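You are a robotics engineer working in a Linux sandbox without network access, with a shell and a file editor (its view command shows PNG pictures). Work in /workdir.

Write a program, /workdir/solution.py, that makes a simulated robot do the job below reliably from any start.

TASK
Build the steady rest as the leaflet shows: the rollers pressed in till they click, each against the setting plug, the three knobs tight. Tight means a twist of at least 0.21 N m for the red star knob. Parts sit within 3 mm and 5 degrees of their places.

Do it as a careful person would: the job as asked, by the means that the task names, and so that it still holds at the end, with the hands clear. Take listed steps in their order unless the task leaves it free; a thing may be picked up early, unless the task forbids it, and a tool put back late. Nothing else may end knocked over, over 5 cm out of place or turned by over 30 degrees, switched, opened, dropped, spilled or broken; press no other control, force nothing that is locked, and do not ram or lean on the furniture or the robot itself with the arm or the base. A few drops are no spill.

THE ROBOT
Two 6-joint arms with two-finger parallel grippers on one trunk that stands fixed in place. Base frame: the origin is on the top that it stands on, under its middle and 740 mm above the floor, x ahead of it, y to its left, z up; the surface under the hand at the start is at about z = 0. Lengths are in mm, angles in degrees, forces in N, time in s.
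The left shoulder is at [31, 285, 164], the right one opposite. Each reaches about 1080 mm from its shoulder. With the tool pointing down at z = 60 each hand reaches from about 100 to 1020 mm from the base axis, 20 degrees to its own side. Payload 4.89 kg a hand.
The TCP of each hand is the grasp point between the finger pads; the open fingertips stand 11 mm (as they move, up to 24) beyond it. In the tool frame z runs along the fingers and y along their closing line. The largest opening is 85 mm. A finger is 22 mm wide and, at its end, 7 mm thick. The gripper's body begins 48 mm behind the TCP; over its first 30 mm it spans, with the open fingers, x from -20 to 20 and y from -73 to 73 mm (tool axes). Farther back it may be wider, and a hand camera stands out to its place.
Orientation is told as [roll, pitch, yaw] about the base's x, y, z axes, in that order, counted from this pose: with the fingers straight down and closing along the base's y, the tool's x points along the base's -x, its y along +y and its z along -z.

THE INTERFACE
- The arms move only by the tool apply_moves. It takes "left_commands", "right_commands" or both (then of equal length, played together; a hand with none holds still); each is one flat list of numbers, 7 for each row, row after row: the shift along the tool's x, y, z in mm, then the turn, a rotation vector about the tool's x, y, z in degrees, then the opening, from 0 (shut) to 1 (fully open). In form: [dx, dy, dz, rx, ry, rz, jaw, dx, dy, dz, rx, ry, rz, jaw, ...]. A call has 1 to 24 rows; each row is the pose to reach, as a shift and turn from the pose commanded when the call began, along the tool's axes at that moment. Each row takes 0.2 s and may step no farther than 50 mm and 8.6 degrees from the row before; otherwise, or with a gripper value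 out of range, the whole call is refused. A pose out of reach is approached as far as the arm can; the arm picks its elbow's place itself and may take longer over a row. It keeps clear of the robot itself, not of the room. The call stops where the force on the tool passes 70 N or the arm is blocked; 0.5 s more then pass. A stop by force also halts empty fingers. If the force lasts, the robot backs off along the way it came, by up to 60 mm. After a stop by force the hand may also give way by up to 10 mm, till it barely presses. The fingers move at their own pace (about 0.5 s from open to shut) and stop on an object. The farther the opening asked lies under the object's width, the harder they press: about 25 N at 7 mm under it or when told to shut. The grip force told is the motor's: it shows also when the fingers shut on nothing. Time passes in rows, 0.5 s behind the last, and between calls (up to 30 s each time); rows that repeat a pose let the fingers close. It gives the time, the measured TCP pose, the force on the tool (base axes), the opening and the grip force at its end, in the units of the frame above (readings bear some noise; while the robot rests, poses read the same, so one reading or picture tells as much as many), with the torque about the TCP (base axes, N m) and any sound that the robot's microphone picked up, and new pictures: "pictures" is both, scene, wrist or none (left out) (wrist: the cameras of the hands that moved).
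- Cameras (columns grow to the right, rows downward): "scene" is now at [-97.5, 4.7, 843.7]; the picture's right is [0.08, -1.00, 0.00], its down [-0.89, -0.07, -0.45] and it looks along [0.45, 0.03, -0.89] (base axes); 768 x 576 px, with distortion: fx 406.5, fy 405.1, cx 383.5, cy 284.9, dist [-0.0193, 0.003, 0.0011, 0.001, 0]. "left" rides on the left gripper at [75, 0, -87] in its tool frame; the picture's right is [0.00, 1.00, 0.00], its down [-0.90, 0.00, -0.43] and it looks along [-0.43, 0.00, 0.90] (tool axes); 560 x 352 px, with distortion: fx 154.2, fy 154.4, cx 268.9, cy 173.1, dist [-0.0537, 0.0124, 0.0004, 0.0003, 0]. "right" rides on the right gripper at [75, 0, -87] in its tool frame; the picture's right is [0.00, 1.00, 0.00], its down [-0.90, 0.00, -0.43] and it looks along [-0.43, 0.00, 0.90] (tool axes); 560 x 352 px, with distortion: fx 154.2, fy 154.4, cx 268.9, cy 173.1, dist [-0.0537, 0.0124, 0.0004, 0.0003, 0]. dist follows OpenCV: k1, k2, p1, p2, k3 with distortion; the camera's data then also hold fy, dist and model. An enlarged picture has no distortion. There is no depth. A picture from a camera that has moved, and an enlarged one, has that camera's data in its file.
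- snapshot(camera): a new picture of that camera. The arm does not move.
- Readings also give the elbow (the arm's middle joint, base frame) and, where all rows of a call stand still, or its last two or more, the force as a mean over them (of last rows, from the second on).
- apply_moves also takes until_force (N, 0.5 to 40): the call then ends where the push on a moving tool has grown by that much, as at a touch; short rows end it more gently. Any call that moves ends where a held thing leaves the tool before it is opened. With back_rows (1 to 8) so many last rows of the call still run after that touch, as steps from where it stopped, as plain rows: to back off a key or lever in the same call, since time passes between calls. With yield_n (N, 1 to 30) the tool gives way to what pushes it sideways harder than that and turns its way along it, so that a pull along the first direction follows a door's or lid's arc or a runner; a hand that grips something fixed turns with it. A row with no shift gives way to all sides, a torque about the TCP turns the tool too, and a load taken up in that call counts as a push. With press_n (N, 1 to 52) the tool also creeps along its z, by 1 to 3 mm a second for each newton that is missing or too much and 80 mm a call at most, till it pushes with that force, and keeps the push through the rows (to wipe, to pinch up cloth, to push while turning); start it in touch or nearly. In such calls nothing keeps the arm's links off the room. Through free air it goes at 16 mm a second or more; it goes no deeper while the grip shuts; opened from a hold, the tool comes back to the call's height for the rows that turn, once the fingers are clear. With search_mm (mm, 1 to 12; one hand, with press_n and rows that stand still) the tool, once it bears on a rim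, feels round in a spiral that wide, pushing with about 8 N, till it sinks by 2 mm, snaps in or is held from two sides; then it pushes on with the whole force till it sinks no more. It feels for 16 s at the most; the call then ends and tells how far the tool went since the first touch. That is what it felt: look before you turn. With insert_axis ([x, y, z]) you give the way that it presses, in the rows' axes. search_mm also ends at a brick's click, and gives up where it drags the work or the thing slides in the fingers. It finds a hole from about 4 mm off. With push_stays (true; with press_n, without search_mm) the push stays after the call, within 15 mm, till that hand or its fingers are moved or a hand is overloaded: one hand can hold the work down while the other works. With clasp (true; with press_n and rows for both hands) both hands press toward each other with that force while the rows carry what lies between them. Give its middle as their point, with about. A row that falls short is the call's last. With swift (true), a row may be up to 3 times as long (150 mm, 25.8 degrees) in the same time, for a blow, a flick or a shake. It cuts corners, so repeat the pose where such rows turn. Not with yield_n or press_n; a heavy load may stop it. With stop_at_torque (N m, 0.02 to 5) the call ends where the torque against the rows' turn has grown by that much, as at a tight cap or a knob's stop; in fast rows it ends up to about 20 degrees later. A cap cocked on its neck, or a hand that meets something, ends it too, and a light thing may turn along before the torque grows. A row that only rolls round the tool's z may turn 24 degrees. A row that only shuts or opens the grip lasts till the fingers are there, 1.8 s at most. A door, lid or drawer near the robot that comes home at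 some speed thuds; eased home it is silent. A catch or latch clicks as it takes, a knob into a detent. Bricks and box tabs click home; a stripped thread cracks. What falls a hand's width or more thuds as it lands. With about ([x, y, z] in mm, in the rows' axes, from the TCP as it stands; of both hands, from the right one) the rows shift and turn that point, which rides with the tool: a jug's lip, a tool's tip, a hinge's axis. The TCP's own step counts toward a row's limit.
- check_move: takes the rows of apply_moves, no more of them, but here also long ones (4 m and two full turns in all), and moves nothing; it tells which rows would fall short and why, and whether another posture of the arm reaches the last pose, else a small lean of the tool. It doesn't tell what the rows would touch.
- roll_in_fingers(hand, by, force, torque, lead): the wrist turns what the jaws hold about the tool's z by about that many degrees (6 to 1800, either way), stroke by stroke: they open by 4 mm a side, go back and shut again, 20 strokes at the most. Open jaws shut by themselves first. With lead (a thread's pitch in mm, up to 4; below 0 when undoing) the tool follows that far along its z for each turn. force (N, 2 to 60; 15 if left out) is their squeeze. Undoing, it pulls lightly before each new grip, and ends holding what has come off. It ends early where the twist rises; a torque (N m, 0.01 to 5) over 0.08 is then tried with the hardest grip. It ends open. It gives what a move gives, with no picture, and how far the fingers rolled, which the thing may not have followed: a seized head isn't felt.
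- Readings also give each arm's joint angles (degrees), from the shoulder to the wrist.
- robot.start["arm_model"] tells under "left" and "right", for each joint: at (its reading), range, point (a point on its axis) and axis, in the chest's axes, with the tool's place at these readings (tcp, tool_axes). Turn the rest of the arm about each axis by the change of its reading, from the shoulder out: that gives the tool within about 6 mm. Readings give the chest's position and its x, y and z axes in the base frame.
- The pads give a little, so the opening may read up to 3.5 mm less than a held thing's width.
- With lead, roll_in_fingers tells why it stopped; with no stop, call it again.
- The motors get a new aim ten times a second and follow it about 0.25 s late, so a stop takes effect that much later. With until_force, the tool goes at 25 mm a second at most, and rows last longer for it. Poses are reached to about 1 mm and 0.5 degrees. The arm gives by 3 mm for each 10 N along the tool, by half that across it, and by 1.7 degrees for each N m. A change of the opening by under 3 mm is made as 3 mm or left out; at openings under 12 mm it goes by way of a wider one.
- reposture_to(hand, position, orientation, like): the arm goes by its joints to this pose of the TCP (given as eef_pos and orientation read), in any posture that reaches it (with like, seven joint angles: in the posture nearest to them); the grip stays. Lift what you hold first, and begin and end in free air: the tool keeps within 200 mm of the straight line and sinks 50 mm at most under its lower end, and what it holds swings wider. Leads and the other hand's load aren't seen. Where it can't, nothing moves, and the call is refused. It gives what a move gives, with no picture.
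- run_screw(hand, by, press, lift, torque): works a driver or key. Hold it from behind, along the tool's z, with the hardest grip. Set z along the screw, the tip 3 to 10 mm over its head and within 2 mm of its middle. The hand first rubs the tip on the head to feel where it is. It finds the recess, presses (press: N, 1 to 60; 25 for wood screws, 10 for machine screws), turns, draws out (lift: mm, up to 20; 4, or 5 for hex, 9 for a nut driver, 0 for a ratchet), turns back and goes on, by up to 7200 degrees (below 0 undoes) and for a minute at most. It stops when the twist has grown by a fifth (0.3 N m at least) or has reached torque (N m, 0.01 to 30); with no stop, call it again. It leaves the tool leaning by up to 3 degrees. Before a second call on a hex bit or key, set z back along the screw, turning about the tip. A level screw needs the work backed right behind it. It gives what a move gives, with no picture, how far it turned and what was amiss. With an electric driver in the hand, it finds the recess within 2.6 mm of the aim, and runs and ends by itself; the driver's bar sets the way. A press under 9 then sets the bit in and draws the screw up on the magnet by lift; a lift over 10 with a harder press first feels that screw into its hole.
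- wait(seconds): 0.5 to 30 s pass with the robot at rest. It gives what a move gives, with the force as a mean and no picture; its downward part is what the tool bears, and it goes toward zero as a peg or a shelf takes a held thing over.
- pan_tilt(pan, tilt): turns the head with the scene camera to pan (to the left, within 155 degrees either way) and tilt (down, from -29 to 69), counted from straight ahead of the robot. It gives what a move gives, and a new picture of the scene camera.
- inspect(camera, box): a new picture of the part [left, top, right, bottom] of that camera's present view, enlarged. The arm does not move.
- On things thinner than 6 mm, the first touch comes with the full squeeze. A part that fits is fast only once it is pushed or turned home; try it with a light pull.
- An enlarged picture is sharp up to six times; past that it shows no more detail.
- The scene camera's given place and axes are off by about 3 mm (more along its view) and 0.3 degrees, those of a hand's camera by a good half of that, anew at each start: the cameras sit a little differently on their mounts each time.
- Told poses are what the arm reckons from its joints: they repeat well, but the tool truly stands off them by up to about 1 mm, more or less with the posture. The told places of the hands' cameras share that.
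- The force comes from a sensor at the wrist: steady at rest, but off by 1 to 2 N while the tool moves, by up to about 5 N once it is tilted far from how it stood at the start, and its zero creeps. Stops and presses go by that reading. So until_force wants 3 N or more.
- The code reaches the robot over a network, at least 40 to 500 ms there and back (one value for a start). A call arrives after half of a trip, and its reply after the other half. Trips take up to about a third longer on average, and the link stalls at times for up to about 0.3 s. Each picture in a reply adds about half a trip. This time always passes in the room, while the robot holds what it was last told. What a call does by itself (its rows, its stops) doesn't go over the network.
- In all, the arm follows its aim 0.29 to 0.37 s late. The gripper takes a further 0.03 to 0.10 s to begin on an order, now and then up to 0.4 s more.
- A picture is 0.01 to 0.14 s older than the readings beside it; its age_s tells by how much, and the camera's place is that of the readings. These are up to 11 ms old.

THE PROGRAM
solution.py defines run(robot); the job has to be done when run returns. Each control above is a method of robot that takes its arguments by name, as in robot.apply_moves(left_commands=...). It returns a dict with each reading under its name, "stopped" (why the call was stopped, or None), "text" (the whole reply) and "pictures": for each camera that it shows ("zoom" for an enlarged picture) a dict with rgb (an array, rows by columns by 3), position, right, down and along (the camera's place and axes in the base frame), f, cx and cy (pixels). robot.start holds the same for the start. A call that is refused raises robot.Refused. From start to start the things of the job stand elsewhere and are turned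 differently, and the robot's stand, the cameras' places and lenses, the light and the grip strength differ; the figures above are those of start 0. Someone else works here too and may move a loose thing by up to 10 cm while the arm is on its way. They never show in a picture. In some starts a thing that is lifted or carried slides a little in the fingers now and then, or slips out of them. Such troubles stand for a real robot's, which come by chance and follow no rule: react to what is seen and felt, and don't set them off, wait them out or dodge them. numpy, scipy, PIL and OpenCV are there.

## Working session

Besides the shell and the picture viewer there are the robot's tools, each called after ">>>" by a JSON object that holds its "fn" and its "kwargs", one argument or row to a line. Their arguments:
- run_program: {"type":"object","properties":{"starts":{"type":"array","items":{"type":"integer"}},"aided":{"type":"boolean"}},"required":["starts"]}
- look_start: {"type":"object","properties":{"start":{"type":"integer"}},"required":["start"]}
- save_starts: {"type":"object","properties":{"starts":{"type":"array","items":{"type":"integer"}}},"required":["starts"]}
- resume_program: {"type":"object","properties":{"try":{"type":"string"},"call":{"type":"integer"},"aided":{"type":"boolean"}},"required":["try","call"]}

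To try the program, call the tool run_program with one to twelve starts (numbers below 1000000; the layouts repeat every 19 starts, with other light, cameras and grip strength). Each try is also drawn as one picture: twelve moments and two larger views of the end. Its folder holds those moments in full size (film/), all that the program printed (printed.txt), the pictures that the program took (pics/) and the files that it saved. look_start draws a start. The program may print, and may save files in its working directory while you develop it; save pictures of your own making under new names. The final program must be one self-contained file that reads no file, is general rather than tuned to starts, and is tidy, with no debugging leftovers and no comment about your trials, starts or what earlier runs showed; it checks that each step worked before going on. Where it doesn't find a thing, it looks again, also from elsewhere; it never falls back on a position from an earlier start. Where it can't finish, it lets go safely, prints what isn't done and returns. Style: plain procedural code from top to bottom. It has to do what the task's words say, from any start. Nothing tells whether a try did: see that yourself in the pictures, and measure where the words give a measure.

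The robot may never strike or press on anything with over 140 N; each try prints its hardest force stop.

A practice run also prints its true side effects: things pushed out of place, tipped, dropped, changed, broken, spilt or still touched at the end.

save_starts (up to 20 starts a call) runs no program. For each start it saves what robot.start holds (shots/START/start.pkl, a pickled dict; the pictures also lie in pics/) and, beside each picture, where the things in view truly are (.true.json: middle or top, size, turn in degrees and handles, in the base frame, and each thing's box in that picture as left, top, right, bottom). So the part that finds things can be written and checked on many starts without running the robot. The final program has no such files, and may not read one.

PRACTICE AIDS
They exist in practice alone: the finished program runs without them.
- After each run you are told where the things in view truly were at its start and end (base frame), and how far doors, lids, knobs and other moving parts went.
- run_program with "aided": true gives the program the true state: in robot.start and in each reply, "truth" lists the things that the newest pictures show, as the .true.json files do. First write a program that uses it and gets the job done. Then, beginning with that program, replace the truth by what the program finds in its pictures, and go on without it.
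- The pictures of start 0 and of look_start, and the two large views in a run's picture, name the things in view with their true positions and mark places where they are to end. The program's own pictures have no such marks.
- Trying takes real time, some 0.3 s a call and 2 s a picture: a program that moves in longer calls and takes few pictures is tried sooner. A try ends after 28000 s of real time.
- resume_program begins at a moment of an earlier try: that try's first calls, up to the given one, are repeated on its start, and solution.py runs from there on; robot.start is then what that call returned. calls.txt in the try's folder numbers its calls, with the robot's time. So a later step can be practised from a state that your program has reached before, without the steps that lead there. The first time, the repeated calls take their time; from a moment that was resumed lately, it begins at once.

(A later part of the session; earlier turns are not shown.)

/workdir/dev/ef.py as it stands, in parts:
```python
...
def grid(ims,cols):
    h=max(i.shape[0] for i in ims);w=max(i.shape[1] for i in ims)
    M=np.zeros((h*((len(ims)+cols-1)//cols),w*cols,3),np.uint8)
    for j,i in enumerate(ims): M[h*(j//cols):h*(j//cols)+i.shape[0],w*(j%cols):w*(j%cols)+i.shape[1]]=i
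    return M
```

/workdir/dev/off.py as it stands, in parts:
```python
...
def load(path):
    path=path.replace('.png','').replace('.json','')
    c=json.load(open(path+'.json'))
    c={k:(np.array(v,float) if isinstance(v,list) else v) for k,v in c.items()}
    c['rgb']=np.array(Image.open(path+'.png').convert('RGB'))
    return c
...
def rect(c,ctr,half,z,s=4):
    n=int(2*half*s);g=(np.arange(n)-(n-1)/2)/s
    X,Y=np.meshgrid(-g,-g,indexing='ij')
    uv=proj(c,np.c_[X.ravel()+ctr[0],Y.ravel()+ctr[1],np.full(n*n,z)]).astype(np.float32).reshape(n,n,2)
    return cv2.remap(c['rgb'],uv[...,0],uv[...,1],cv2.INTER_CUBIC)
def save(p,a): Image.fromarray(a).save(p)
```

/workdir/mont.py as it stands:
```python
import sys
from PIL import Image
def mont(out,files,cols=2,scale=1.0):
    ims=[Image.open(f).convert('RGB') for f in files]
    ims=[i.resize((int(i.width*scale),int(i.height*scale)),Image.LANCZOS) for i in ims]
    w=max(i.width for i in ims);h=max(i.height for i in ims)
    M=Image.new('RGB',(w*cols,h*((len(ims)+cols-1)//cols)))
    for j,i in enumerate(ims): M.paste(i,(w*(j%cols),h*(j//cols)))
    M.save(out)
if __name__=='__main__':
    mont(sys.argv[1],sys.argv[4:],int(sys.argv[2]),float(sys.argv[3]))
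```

View /workdir/view/a.png

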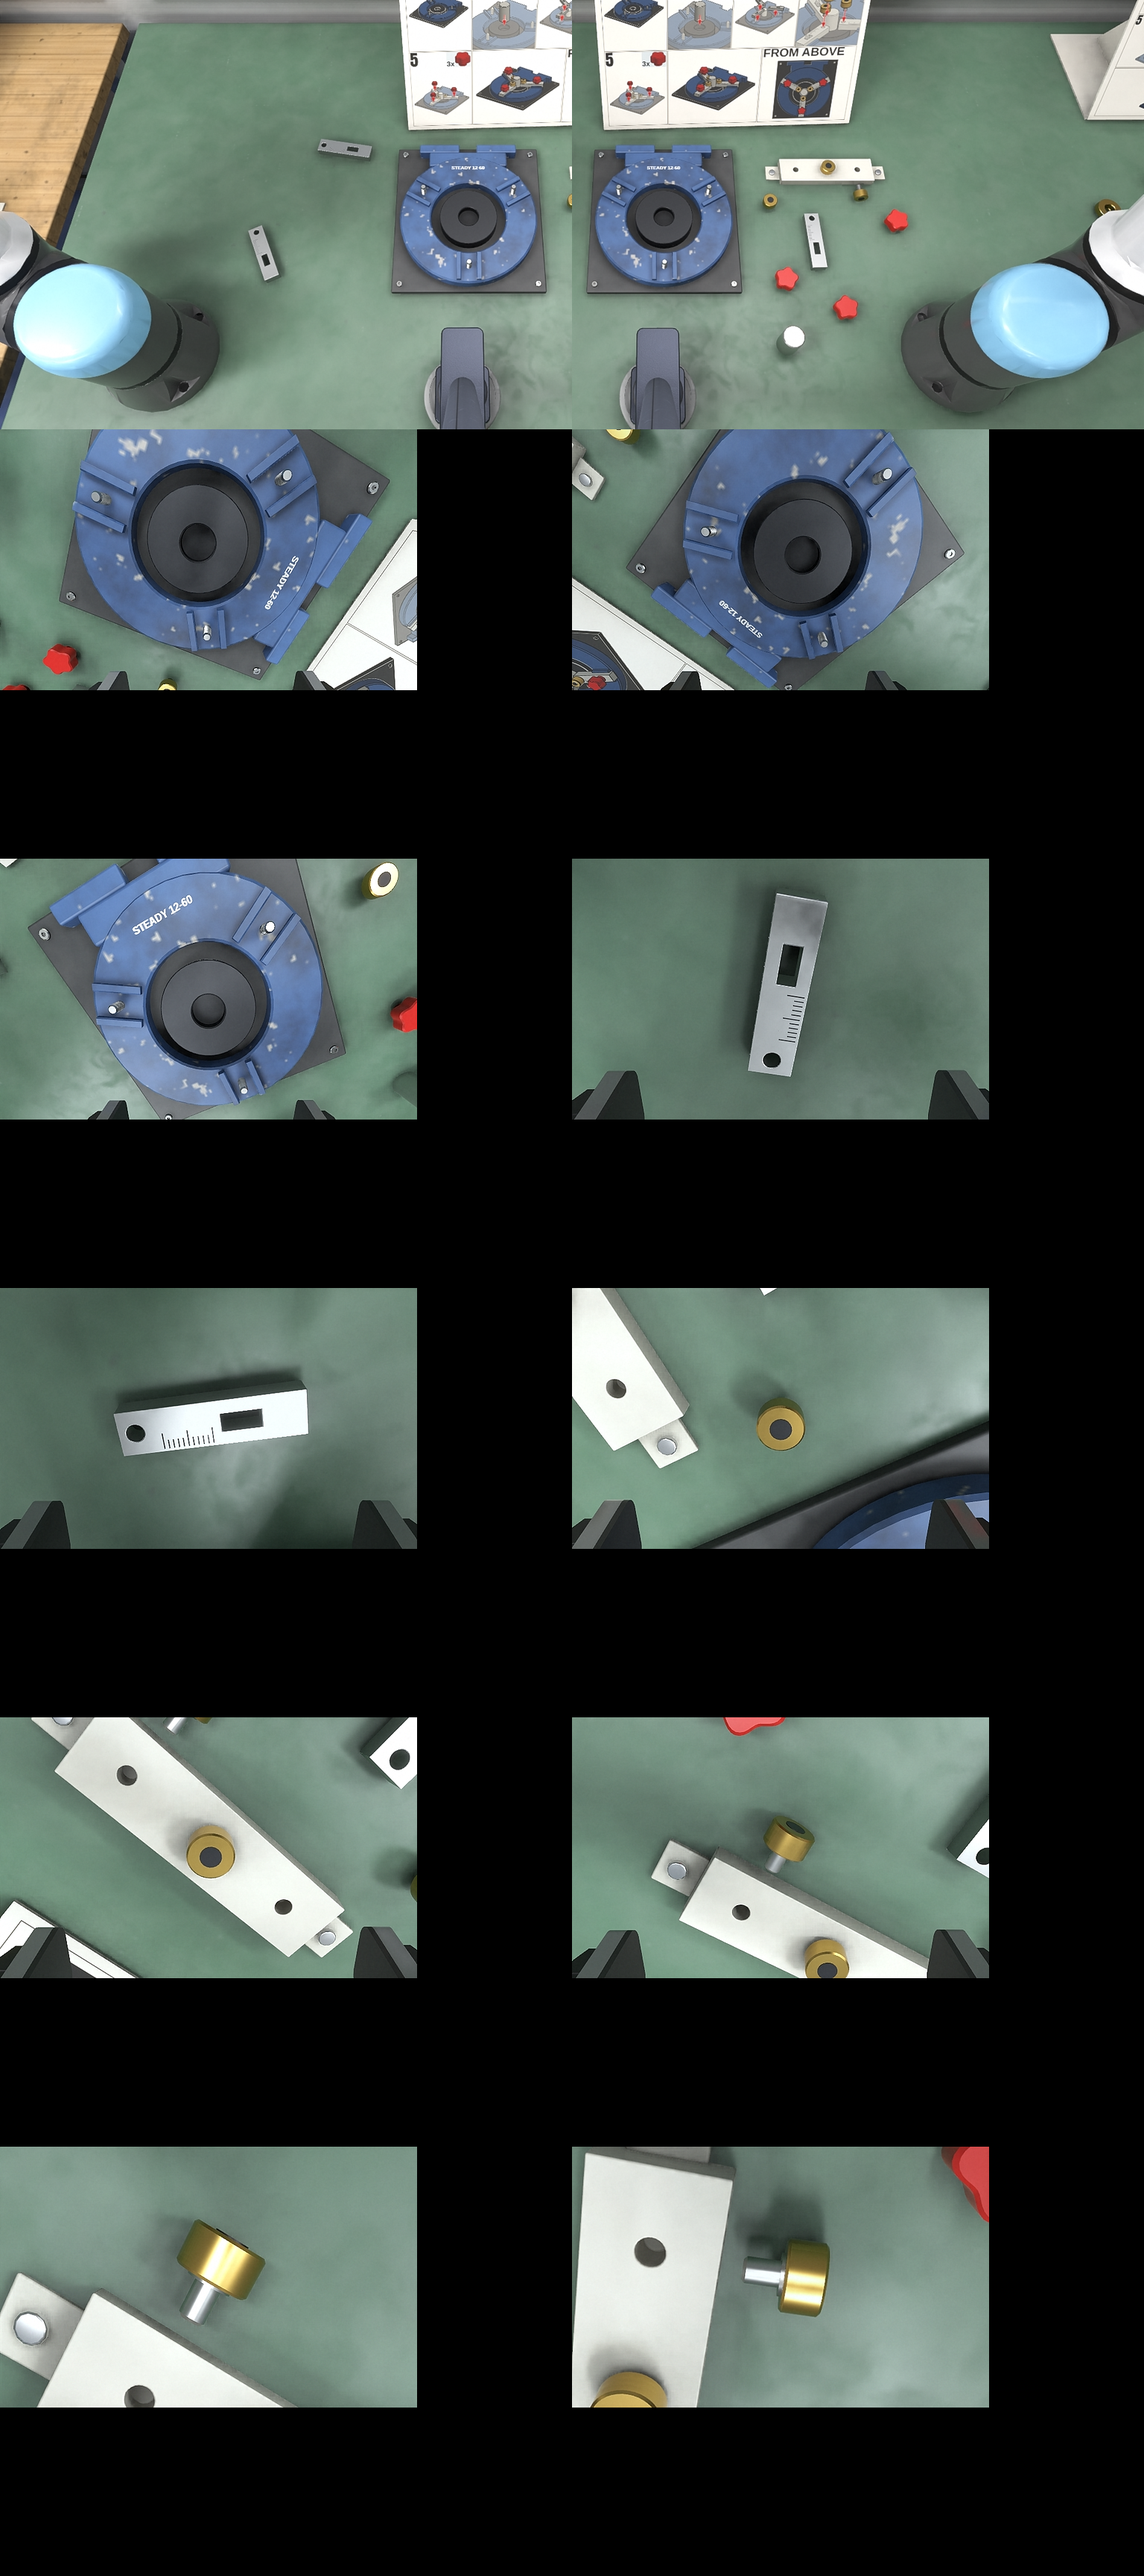

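View /workdir/view/b.png

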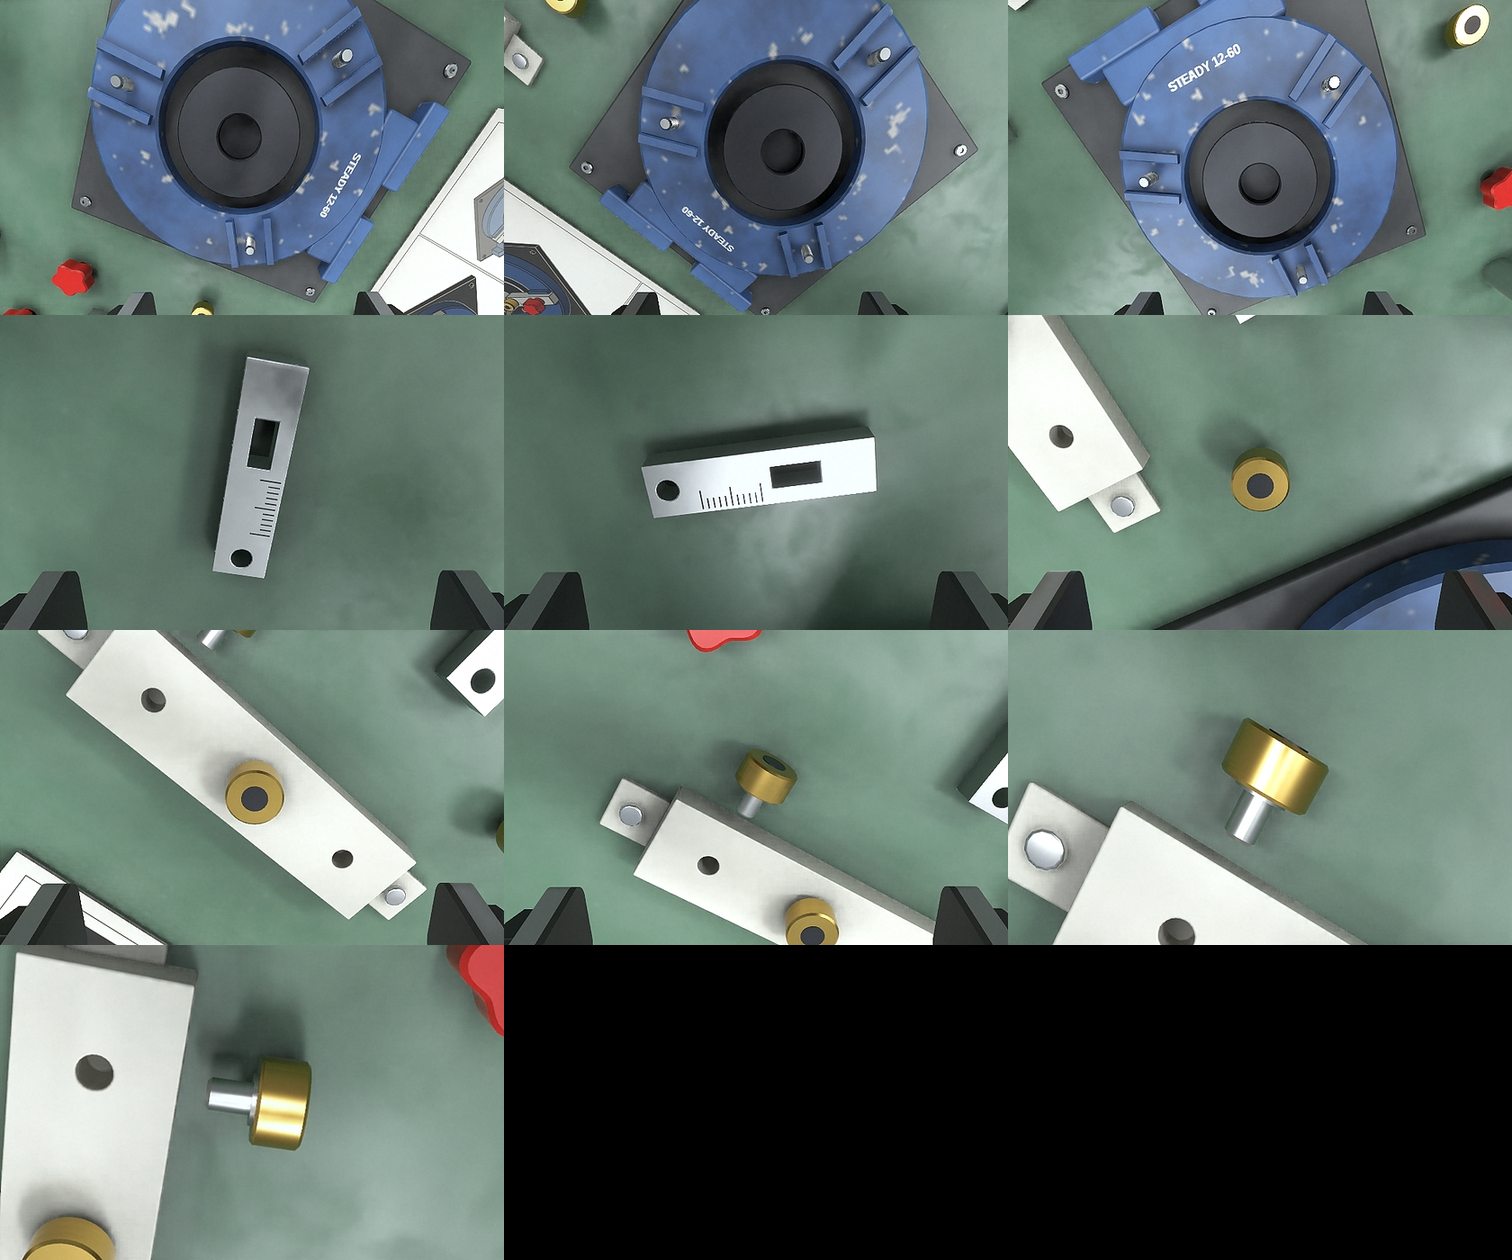

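```bash
cd /workdir; for s in 3 8 14; do ls runs/009_start$s/pics/*_zoom.png | xargs -n1 basename | tr '\n' ' '; echo; done; python mont.py view/a.png 2 1.0 $(for s in 3 8 14; do ls runs/009_start$s/pics/*_zoom.png | head -2; done); python mont.py view/b.png 5 0.55 $(for s in 3 8 14; do ls runs/009_start$s/pics/*_zoom.png | tail -n +6; done)
```

```text
008_zoom.png 009_zoom.png 015_zoom.png 017_zoom.png 020_zoom.png 022_zoom.png 024_zoom.png 027_zoom.png 029_zoom.png 031_zoom.png 034_zoom.png 037_zoom.png 039_zoom.png 042_zoom.png 
008_zoom.png 009_zoom.png 015_zoom.png 017_zoom.png 020_zoom.png 022_zoom.png 025_zoom.png 027_zoom.png 029_zoom.png 032_zoom.png 034_zoom.png 036_zoom.png 039_zoom.png 041_zoom.png 043_zoom.png 046_zoom.png 048_zoom.png 
008_zoom.png 009_zoom.png 015_zoom.png 017_zoom.png 020_zoom.png 022_zoom.png 024_zoom.png 027_zoom.png 029_zoom.png 032_zoom.png 034_zoom.png 036_zoom.png 039_zoom.png 041_zoom.png 043_zoom.png 046_zoom.png 048_zoom.png 
```

View /workdir/view/a.png

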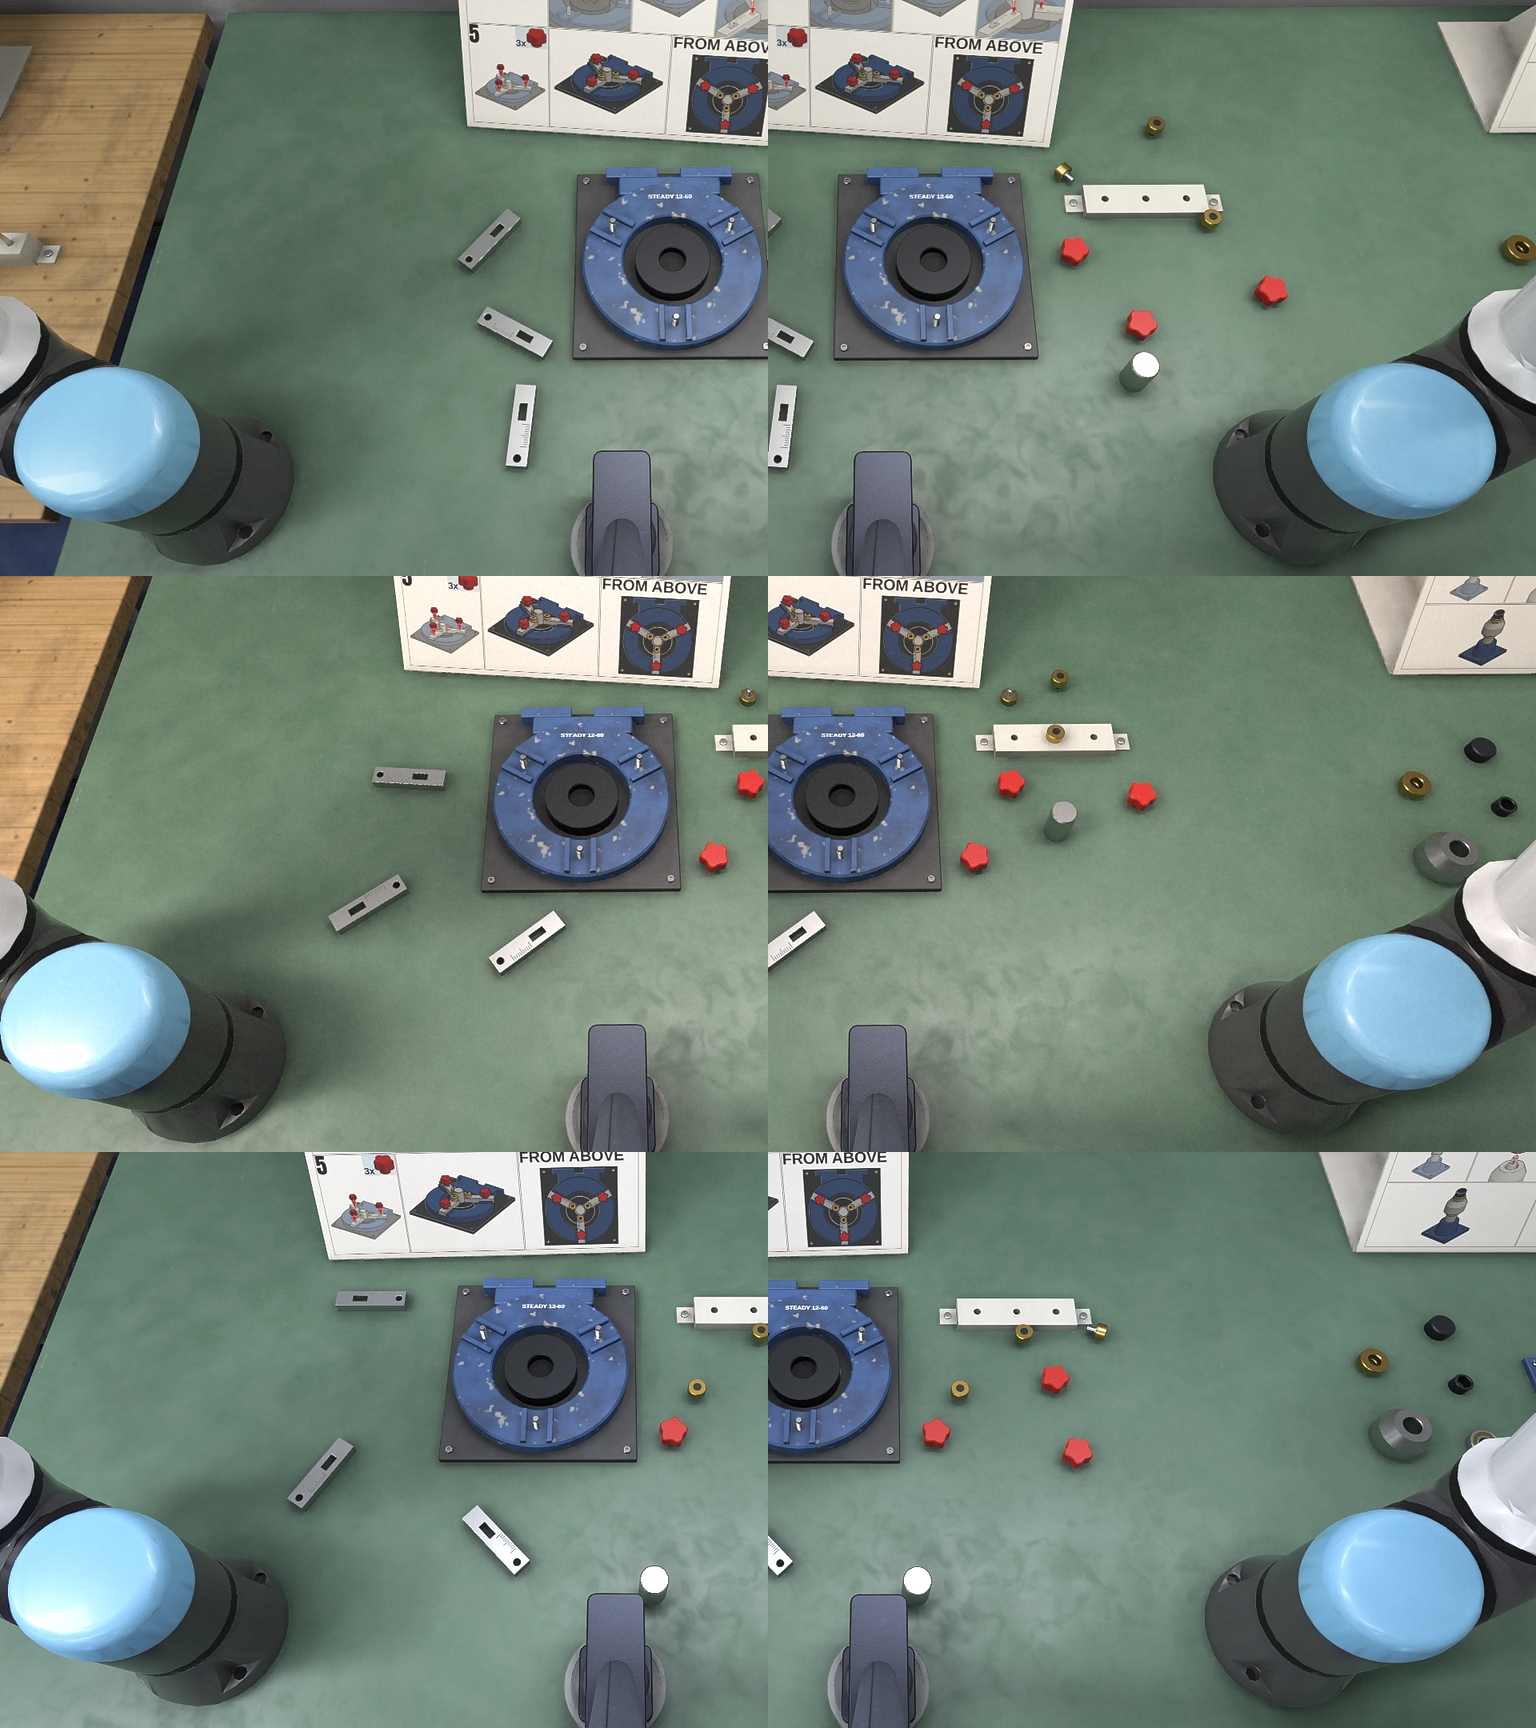

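View /workdir/view/b.png

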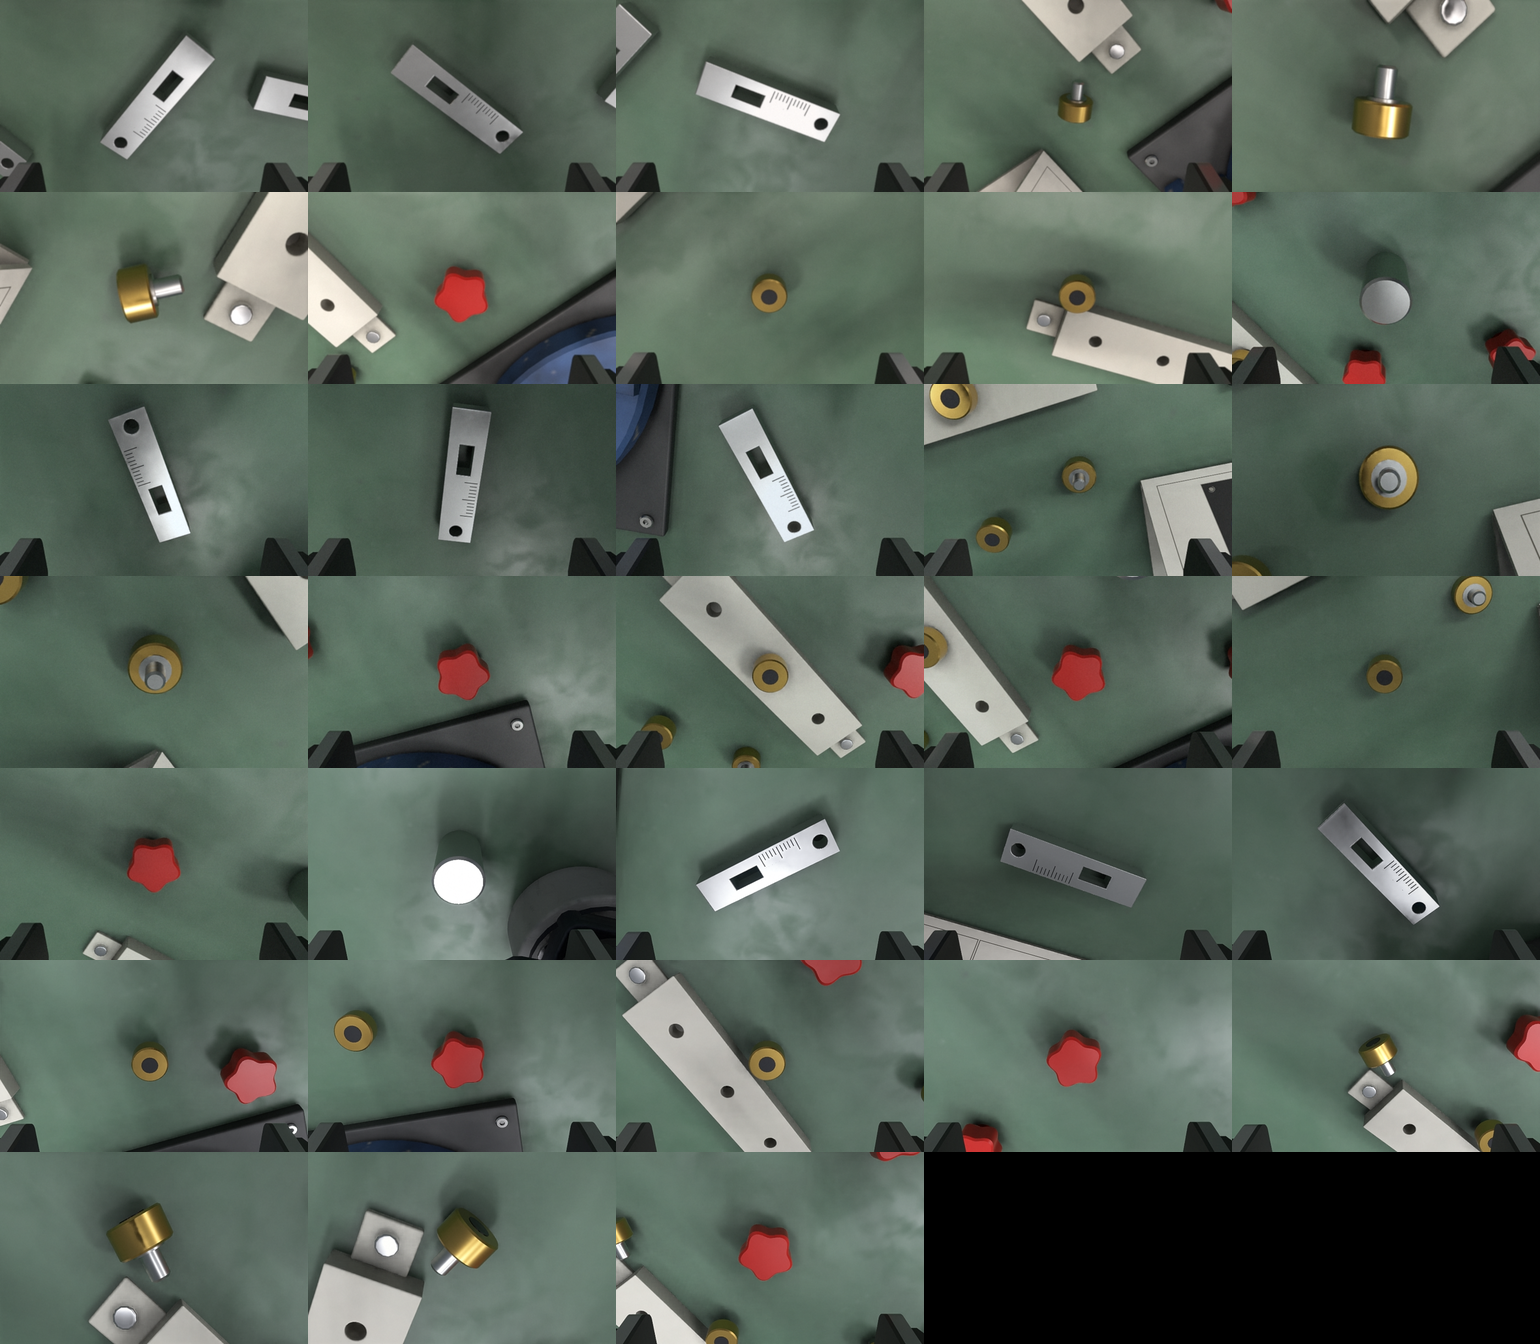

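```bash
cd /workdir/dev; cat > m4.py <<'EOF'
from ef import *
R='../runs/009_start2/pics/'
P=[load(R+n+'_zoom') for n in ('028','031','033','035','038')]
ims=[rect(P[1],(350,-275),100,16,3.5),rect(P[2],(350,-275),100,16,3.5)]
Q=[load(R+n+'_zoom') for n in ('035','038')]
ims+=[rect(Q[0],(311,-324),25,11,14)]
R8='../runs/009_start8/pics/'
ims+=[cv2.resize(load(R8+'036_zoom')['rgb'][70:270,190:390],None,fx=3.5,fy=3.5,interpolation=cv2.INTER_CUBIC)]
save('../view/a.png',grid(ims,2))
EOF
python m4.py; grep -n roller ../runs/009_start{3,8,14}/printed.txt | cut -c1-220
```

```text
../runs/009_start3/printed.txt:10:{'name': 'bronze roller', 'centre': [438.0, -232.0, 11.0], 'size': [22.0, 22.0, 24.0], 'yaw': 131.0, 'tilt': 90, 'foot_top_z': [-2.0, 24.0]} True [ 438.  -232.1  106.3]
../runs/009_start3/printed.txt:12:{'name': 'bronze roller', 'centre': [508.0, -354.0, 12.0], 'size': [22.0, 22.0, 24.0], 'yaw': -131.0, 'tilt': 0, 'foot_top_z': [0.0, 24.0]} True [ 507.9 -354.3  107.1]
../runs/009_start3/printed.txt:13:{'name': 'bronze roller', 'centre': [369.0, -398.0, 12.0], 'size': [22.0, 22.0, 24.0], 'yaw': 143.0, 'tilt': 0, 'foot_top_z': [0.0, 24.0]} True [ 369.3 -397.8  106.5]
../runs/009_start8/printed.txt:11:{'name': 'bronze roller', 'centre': [518.0, -176.0, 12.0], 'size': [22.0, 22.0, 24.0], 'yaw': -86.0, 'tilt': 180, 'foot_top_z': [0.0, 24.0]} True [ 518.2 -175.9  107.4]
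../runs/009_start8/printed.txt:13:{'name': 'bronze roller', 'centre': [450.0, -225.0, 16.0], 'size': [22.0, 22.0, 24.0], 'yaw': -90.0, 'tilt': 0, 'foot_top_z': [4.0, 28.0]} True [ 450.1 -225.2  110.9]
../runs/009_start8/printed.txt:15:{'name': 'bronze roller', 'centre': [539.0, -241.0, 12.0], 'size': [22.0, 22.0, 24.0], 'yaw': 147.0, 'tilt': 0, 'foot_top_z': [0.0, 24.0]} True [ 539.2 -240.6  107.1]
../runs/009_start14/printed.txt:11:{'name': 'bronze roller', 'centre': [335.0, -97.0, 12.0], 'size': [22.0, 22.0, 24.0], 'yaw': -54.0, 'tilt': 0, 'foot_top_z': [0.0, 24.0]} True [335.  -97.  107.5]
../runs/009_start14/printed.txt:13:{'name': 'bronze roller', 'centre': [415.0, -180.0, 12.0], 'size': [22.0, 22.0, 24.0], 'yaw': 123.0, 'tilt': 0, 'foot_top_z': [0.0, 24.0]} True [ 415.2 -180.1  106.9]
../runs/009_start14/printed.txt:15:{'name': 'bronze roller', 'centre': [424.0, -273.0, 11.0], 'size': [22.0, 22.0, 24.0], 'yaw': 160.0, 'tilt': 90, 'foot_top_z': [-4.0, 26.0]} True [ 424.4 -272.6  106. ]
```

View /workdir/view/a.png

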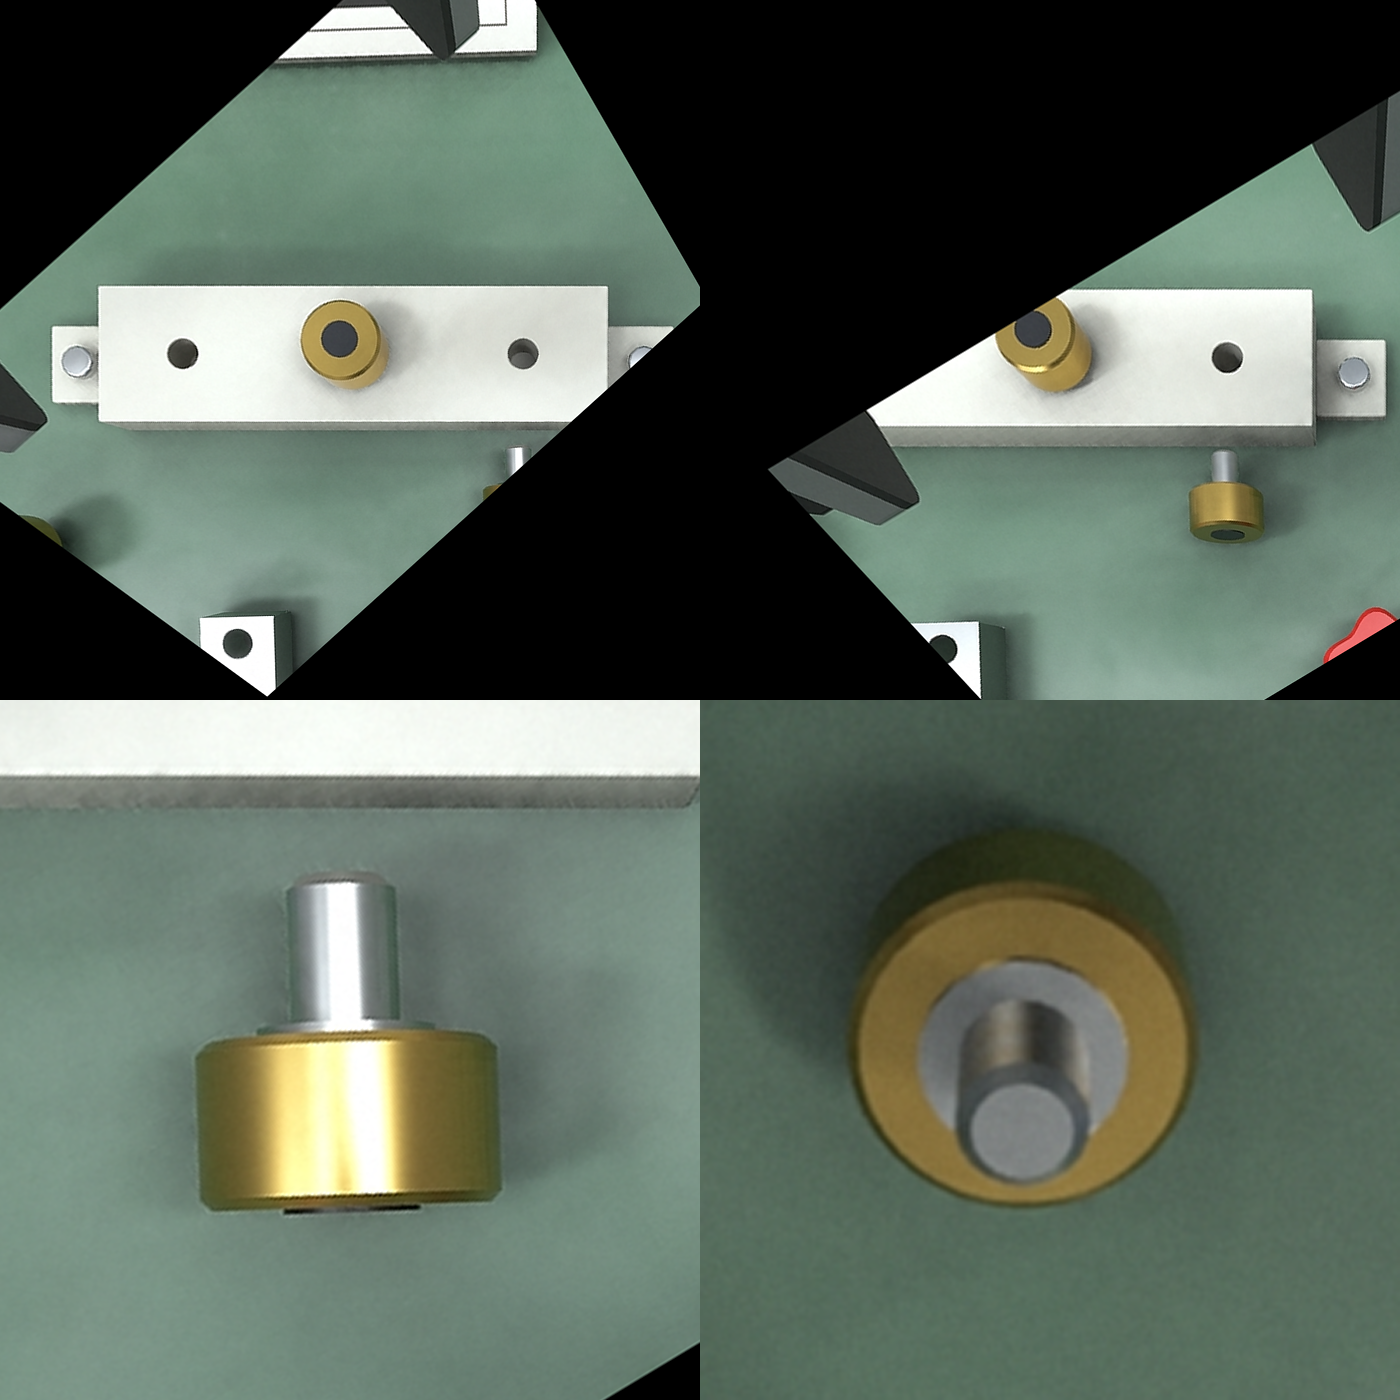

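```bash
cd /workdir/dev; cat m2.py | head -40; python - <<'EOF'
import json,glob
for s in range(19):
    T={}
    for f in glob.glob(f'/workdir/shots/{s}/pics/*.true.json'):
        for t in json.load(open(f))['things']: T[(t['name'],tuple(t['centre']))]=t
    o=[]
    for (n,c),t in sorted(T.items()):
        k={'setting plug':'P','slotted arm':'A','bronze roller':'R','red star knob':'K','leaflet':'L'}.get(n)
        if k and c[1]>-700: o.append(f"{k}{int(c[0])},{int(c[1])}"+(f"/{t['tilt']}" if t['tilt'] else '')+(f"@{int(t['yaw'])}" if k=='L' else ''))
    print(s,' '.join(o))
EOF
```

```text
from ef import *
Z=[load(f) for f in sorted(glob.glob('../runs/004_start4/pics/*zoom.png'))][:16]
P0=dict(x=360,y=140,yaw=0,zt=28,ri=60.5,ro=104,zh=28,rh=44,rs=16.5,zr=34,r0=60.5,r1=102,y0=12,y1=18,st=80,zs=52,sr=3.1,mx=0,my=0,mz=0,ax=0,ay=0,az=0)
K=list(P0)
def model(x):
    p=dict(zip(K,x))
    E=[circle(p['ri'],p['zt'],90),circle(p['ro'],p['zt'],120,a0=35,a1=325),circle(p['rh'],p['zh']),circle(p['rs'],p['zh'],30)]
    for a in (60,180,300):
        e=[circle(p['sr'],p['zs'],16,(p['st'],0))]
        for s in (1,-1):
            for y in (p['y0'],p['y1']): e.append(line((62,s*y,p['zr']),(100,s*y,p['zr']),15))
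            for r in (p['r0'],p['r1']): e.append(line((r,s*13,p['zr']),(r,s*17,p['zr']),3))
        E.append(place(np.vstack(e),0,Rz(a)))
    E=place(np.vstack(E),[p['x'],p['y'],0],Rz(p['yaw']))
    return [(corr(c,x[-6:]),E) for c in Z]
x,sd,r,w,good=fit(Z,model,list(P0.values()),[3]*(len(K)-6)+[1.5]*3+[.2]*3,[6,6,4,4,3,3,2,2,2,2])
for k,a,b in zip(K,x,sd): print(k,round(a,2),round(b,2),end=' | ')
print(good.sum()/(w>0).sum(),np.median(np.abs(r[w>.3])))
d=draw(Z,model,x,good,1.6)
save('../view/a.png',grid([d[i] for i in (1,9,10,13)],2))
0 R399,-158 R417,-247 R608,-177 L649,110@-87 K281,-125 K311,-258 K324,-205 P169,-140 A155,-50 A336,226 A367,312
1 R492,-391 R498,-124 R603,-256 L652,30@-92 K215,-57 K248,-238 K373,-189 P272,-138 A175,145 A362,199 A363,352
2 R291,-177 R311,-324/90 R350,-275 L536,-116@-88 K123,-271 K166,-190 K259,-370 P75,-184 A209,302 A229,-242 A392,195
3 R369,-398 R438,-232/90 R508,-354 L598,-16@-95 K234,-292 K275,-448 K328,-228 P175,-278 A123,107 A229,121 A348,158
4 R357,-134 R390,-51 R543,-128 L632,124@-87 K202,-51 K251,-197 K292,-123 P197,23 A148,256 A370,307 A406,391
5 R413,-142 R497,-292 R535,-162 L552,107@-93 K126,-227 K266,-147 P135,-131 A85,52 A252,219 A373,292
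6 R359,38 R432,66 R577,-129 L636,177@-95 K315,-155 K326,-14 K388,-36 P263,4 A163,222
7 R296,-193 R319,-283 R350,-225 L559,40@-90 K188,-255 K305,-122 K352,-371 P248,-152 A64,91 A272,339 A376,248
8 R450,-225 R518,-176/180 R539,-241 L648,64@-95 K284,-114 K364,-320 K382,-164 P324,-215 A186,98 A233,280 A398,253
9 R490,-267 R541,-270 R561,-372 L650,17@-91 K232,-307 K297,-218 K357,-189 P162,-99 A187,320 A198,52 A398,313
10 R419,-170 R422,-74 R550,-217 L517,174@-93 K205,-207 K229,-62 K277,-296 P160,-94 A53,157 A168,290 A322,312
11 R294,-147 R332,-370 R400,-225 L553,177@-85 K113,-102 K139,-256 K208,-208 P211,-139 A115,10 A145,216 A212,325
12 R444,-145 R450,-325 R523,-196 L658,6@-92 K291,-228 K354,-394 K375,-211 P323,-141 A175,143 A304,159 A465,160
13 R408,-275/90 R518,-183 R542,-350 L659,-10@-90 K191,-119 K277,-167 K381,-330 P253,-279 A278,177 A387,172 A494,236
14 R335,-97 R415,-180 R424,-273/90 L639,174@-88 K256,-229 K280,-67 K352,-213 P100,-39 A153,132 A231,335 A468,313
15 R409,-81/90 R441,-231 R507,-68 L668,150@-90 K188,1 K326,-77 K384,-16 P290,12 A174,189 A466,384
16 R288,-196 R309,-301 R400,-152 L559,-10@-90 K81,-281 K164,-220 K221,-292 P67,-113 A31,223 A135,153 A248,211
17 R378,-479 R466,-271 R537,-275 L561,-1@-86 K257,-262 K327,-411 K332,-275 P218,-320 A112,102 A148,-13 A367,214
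18 R255,-176 R271,-106 R302,-17 L559,140@-90 K94,37 K101,-154 K138,-26 P183,-141 A80,147 A366,416 A406,257
```

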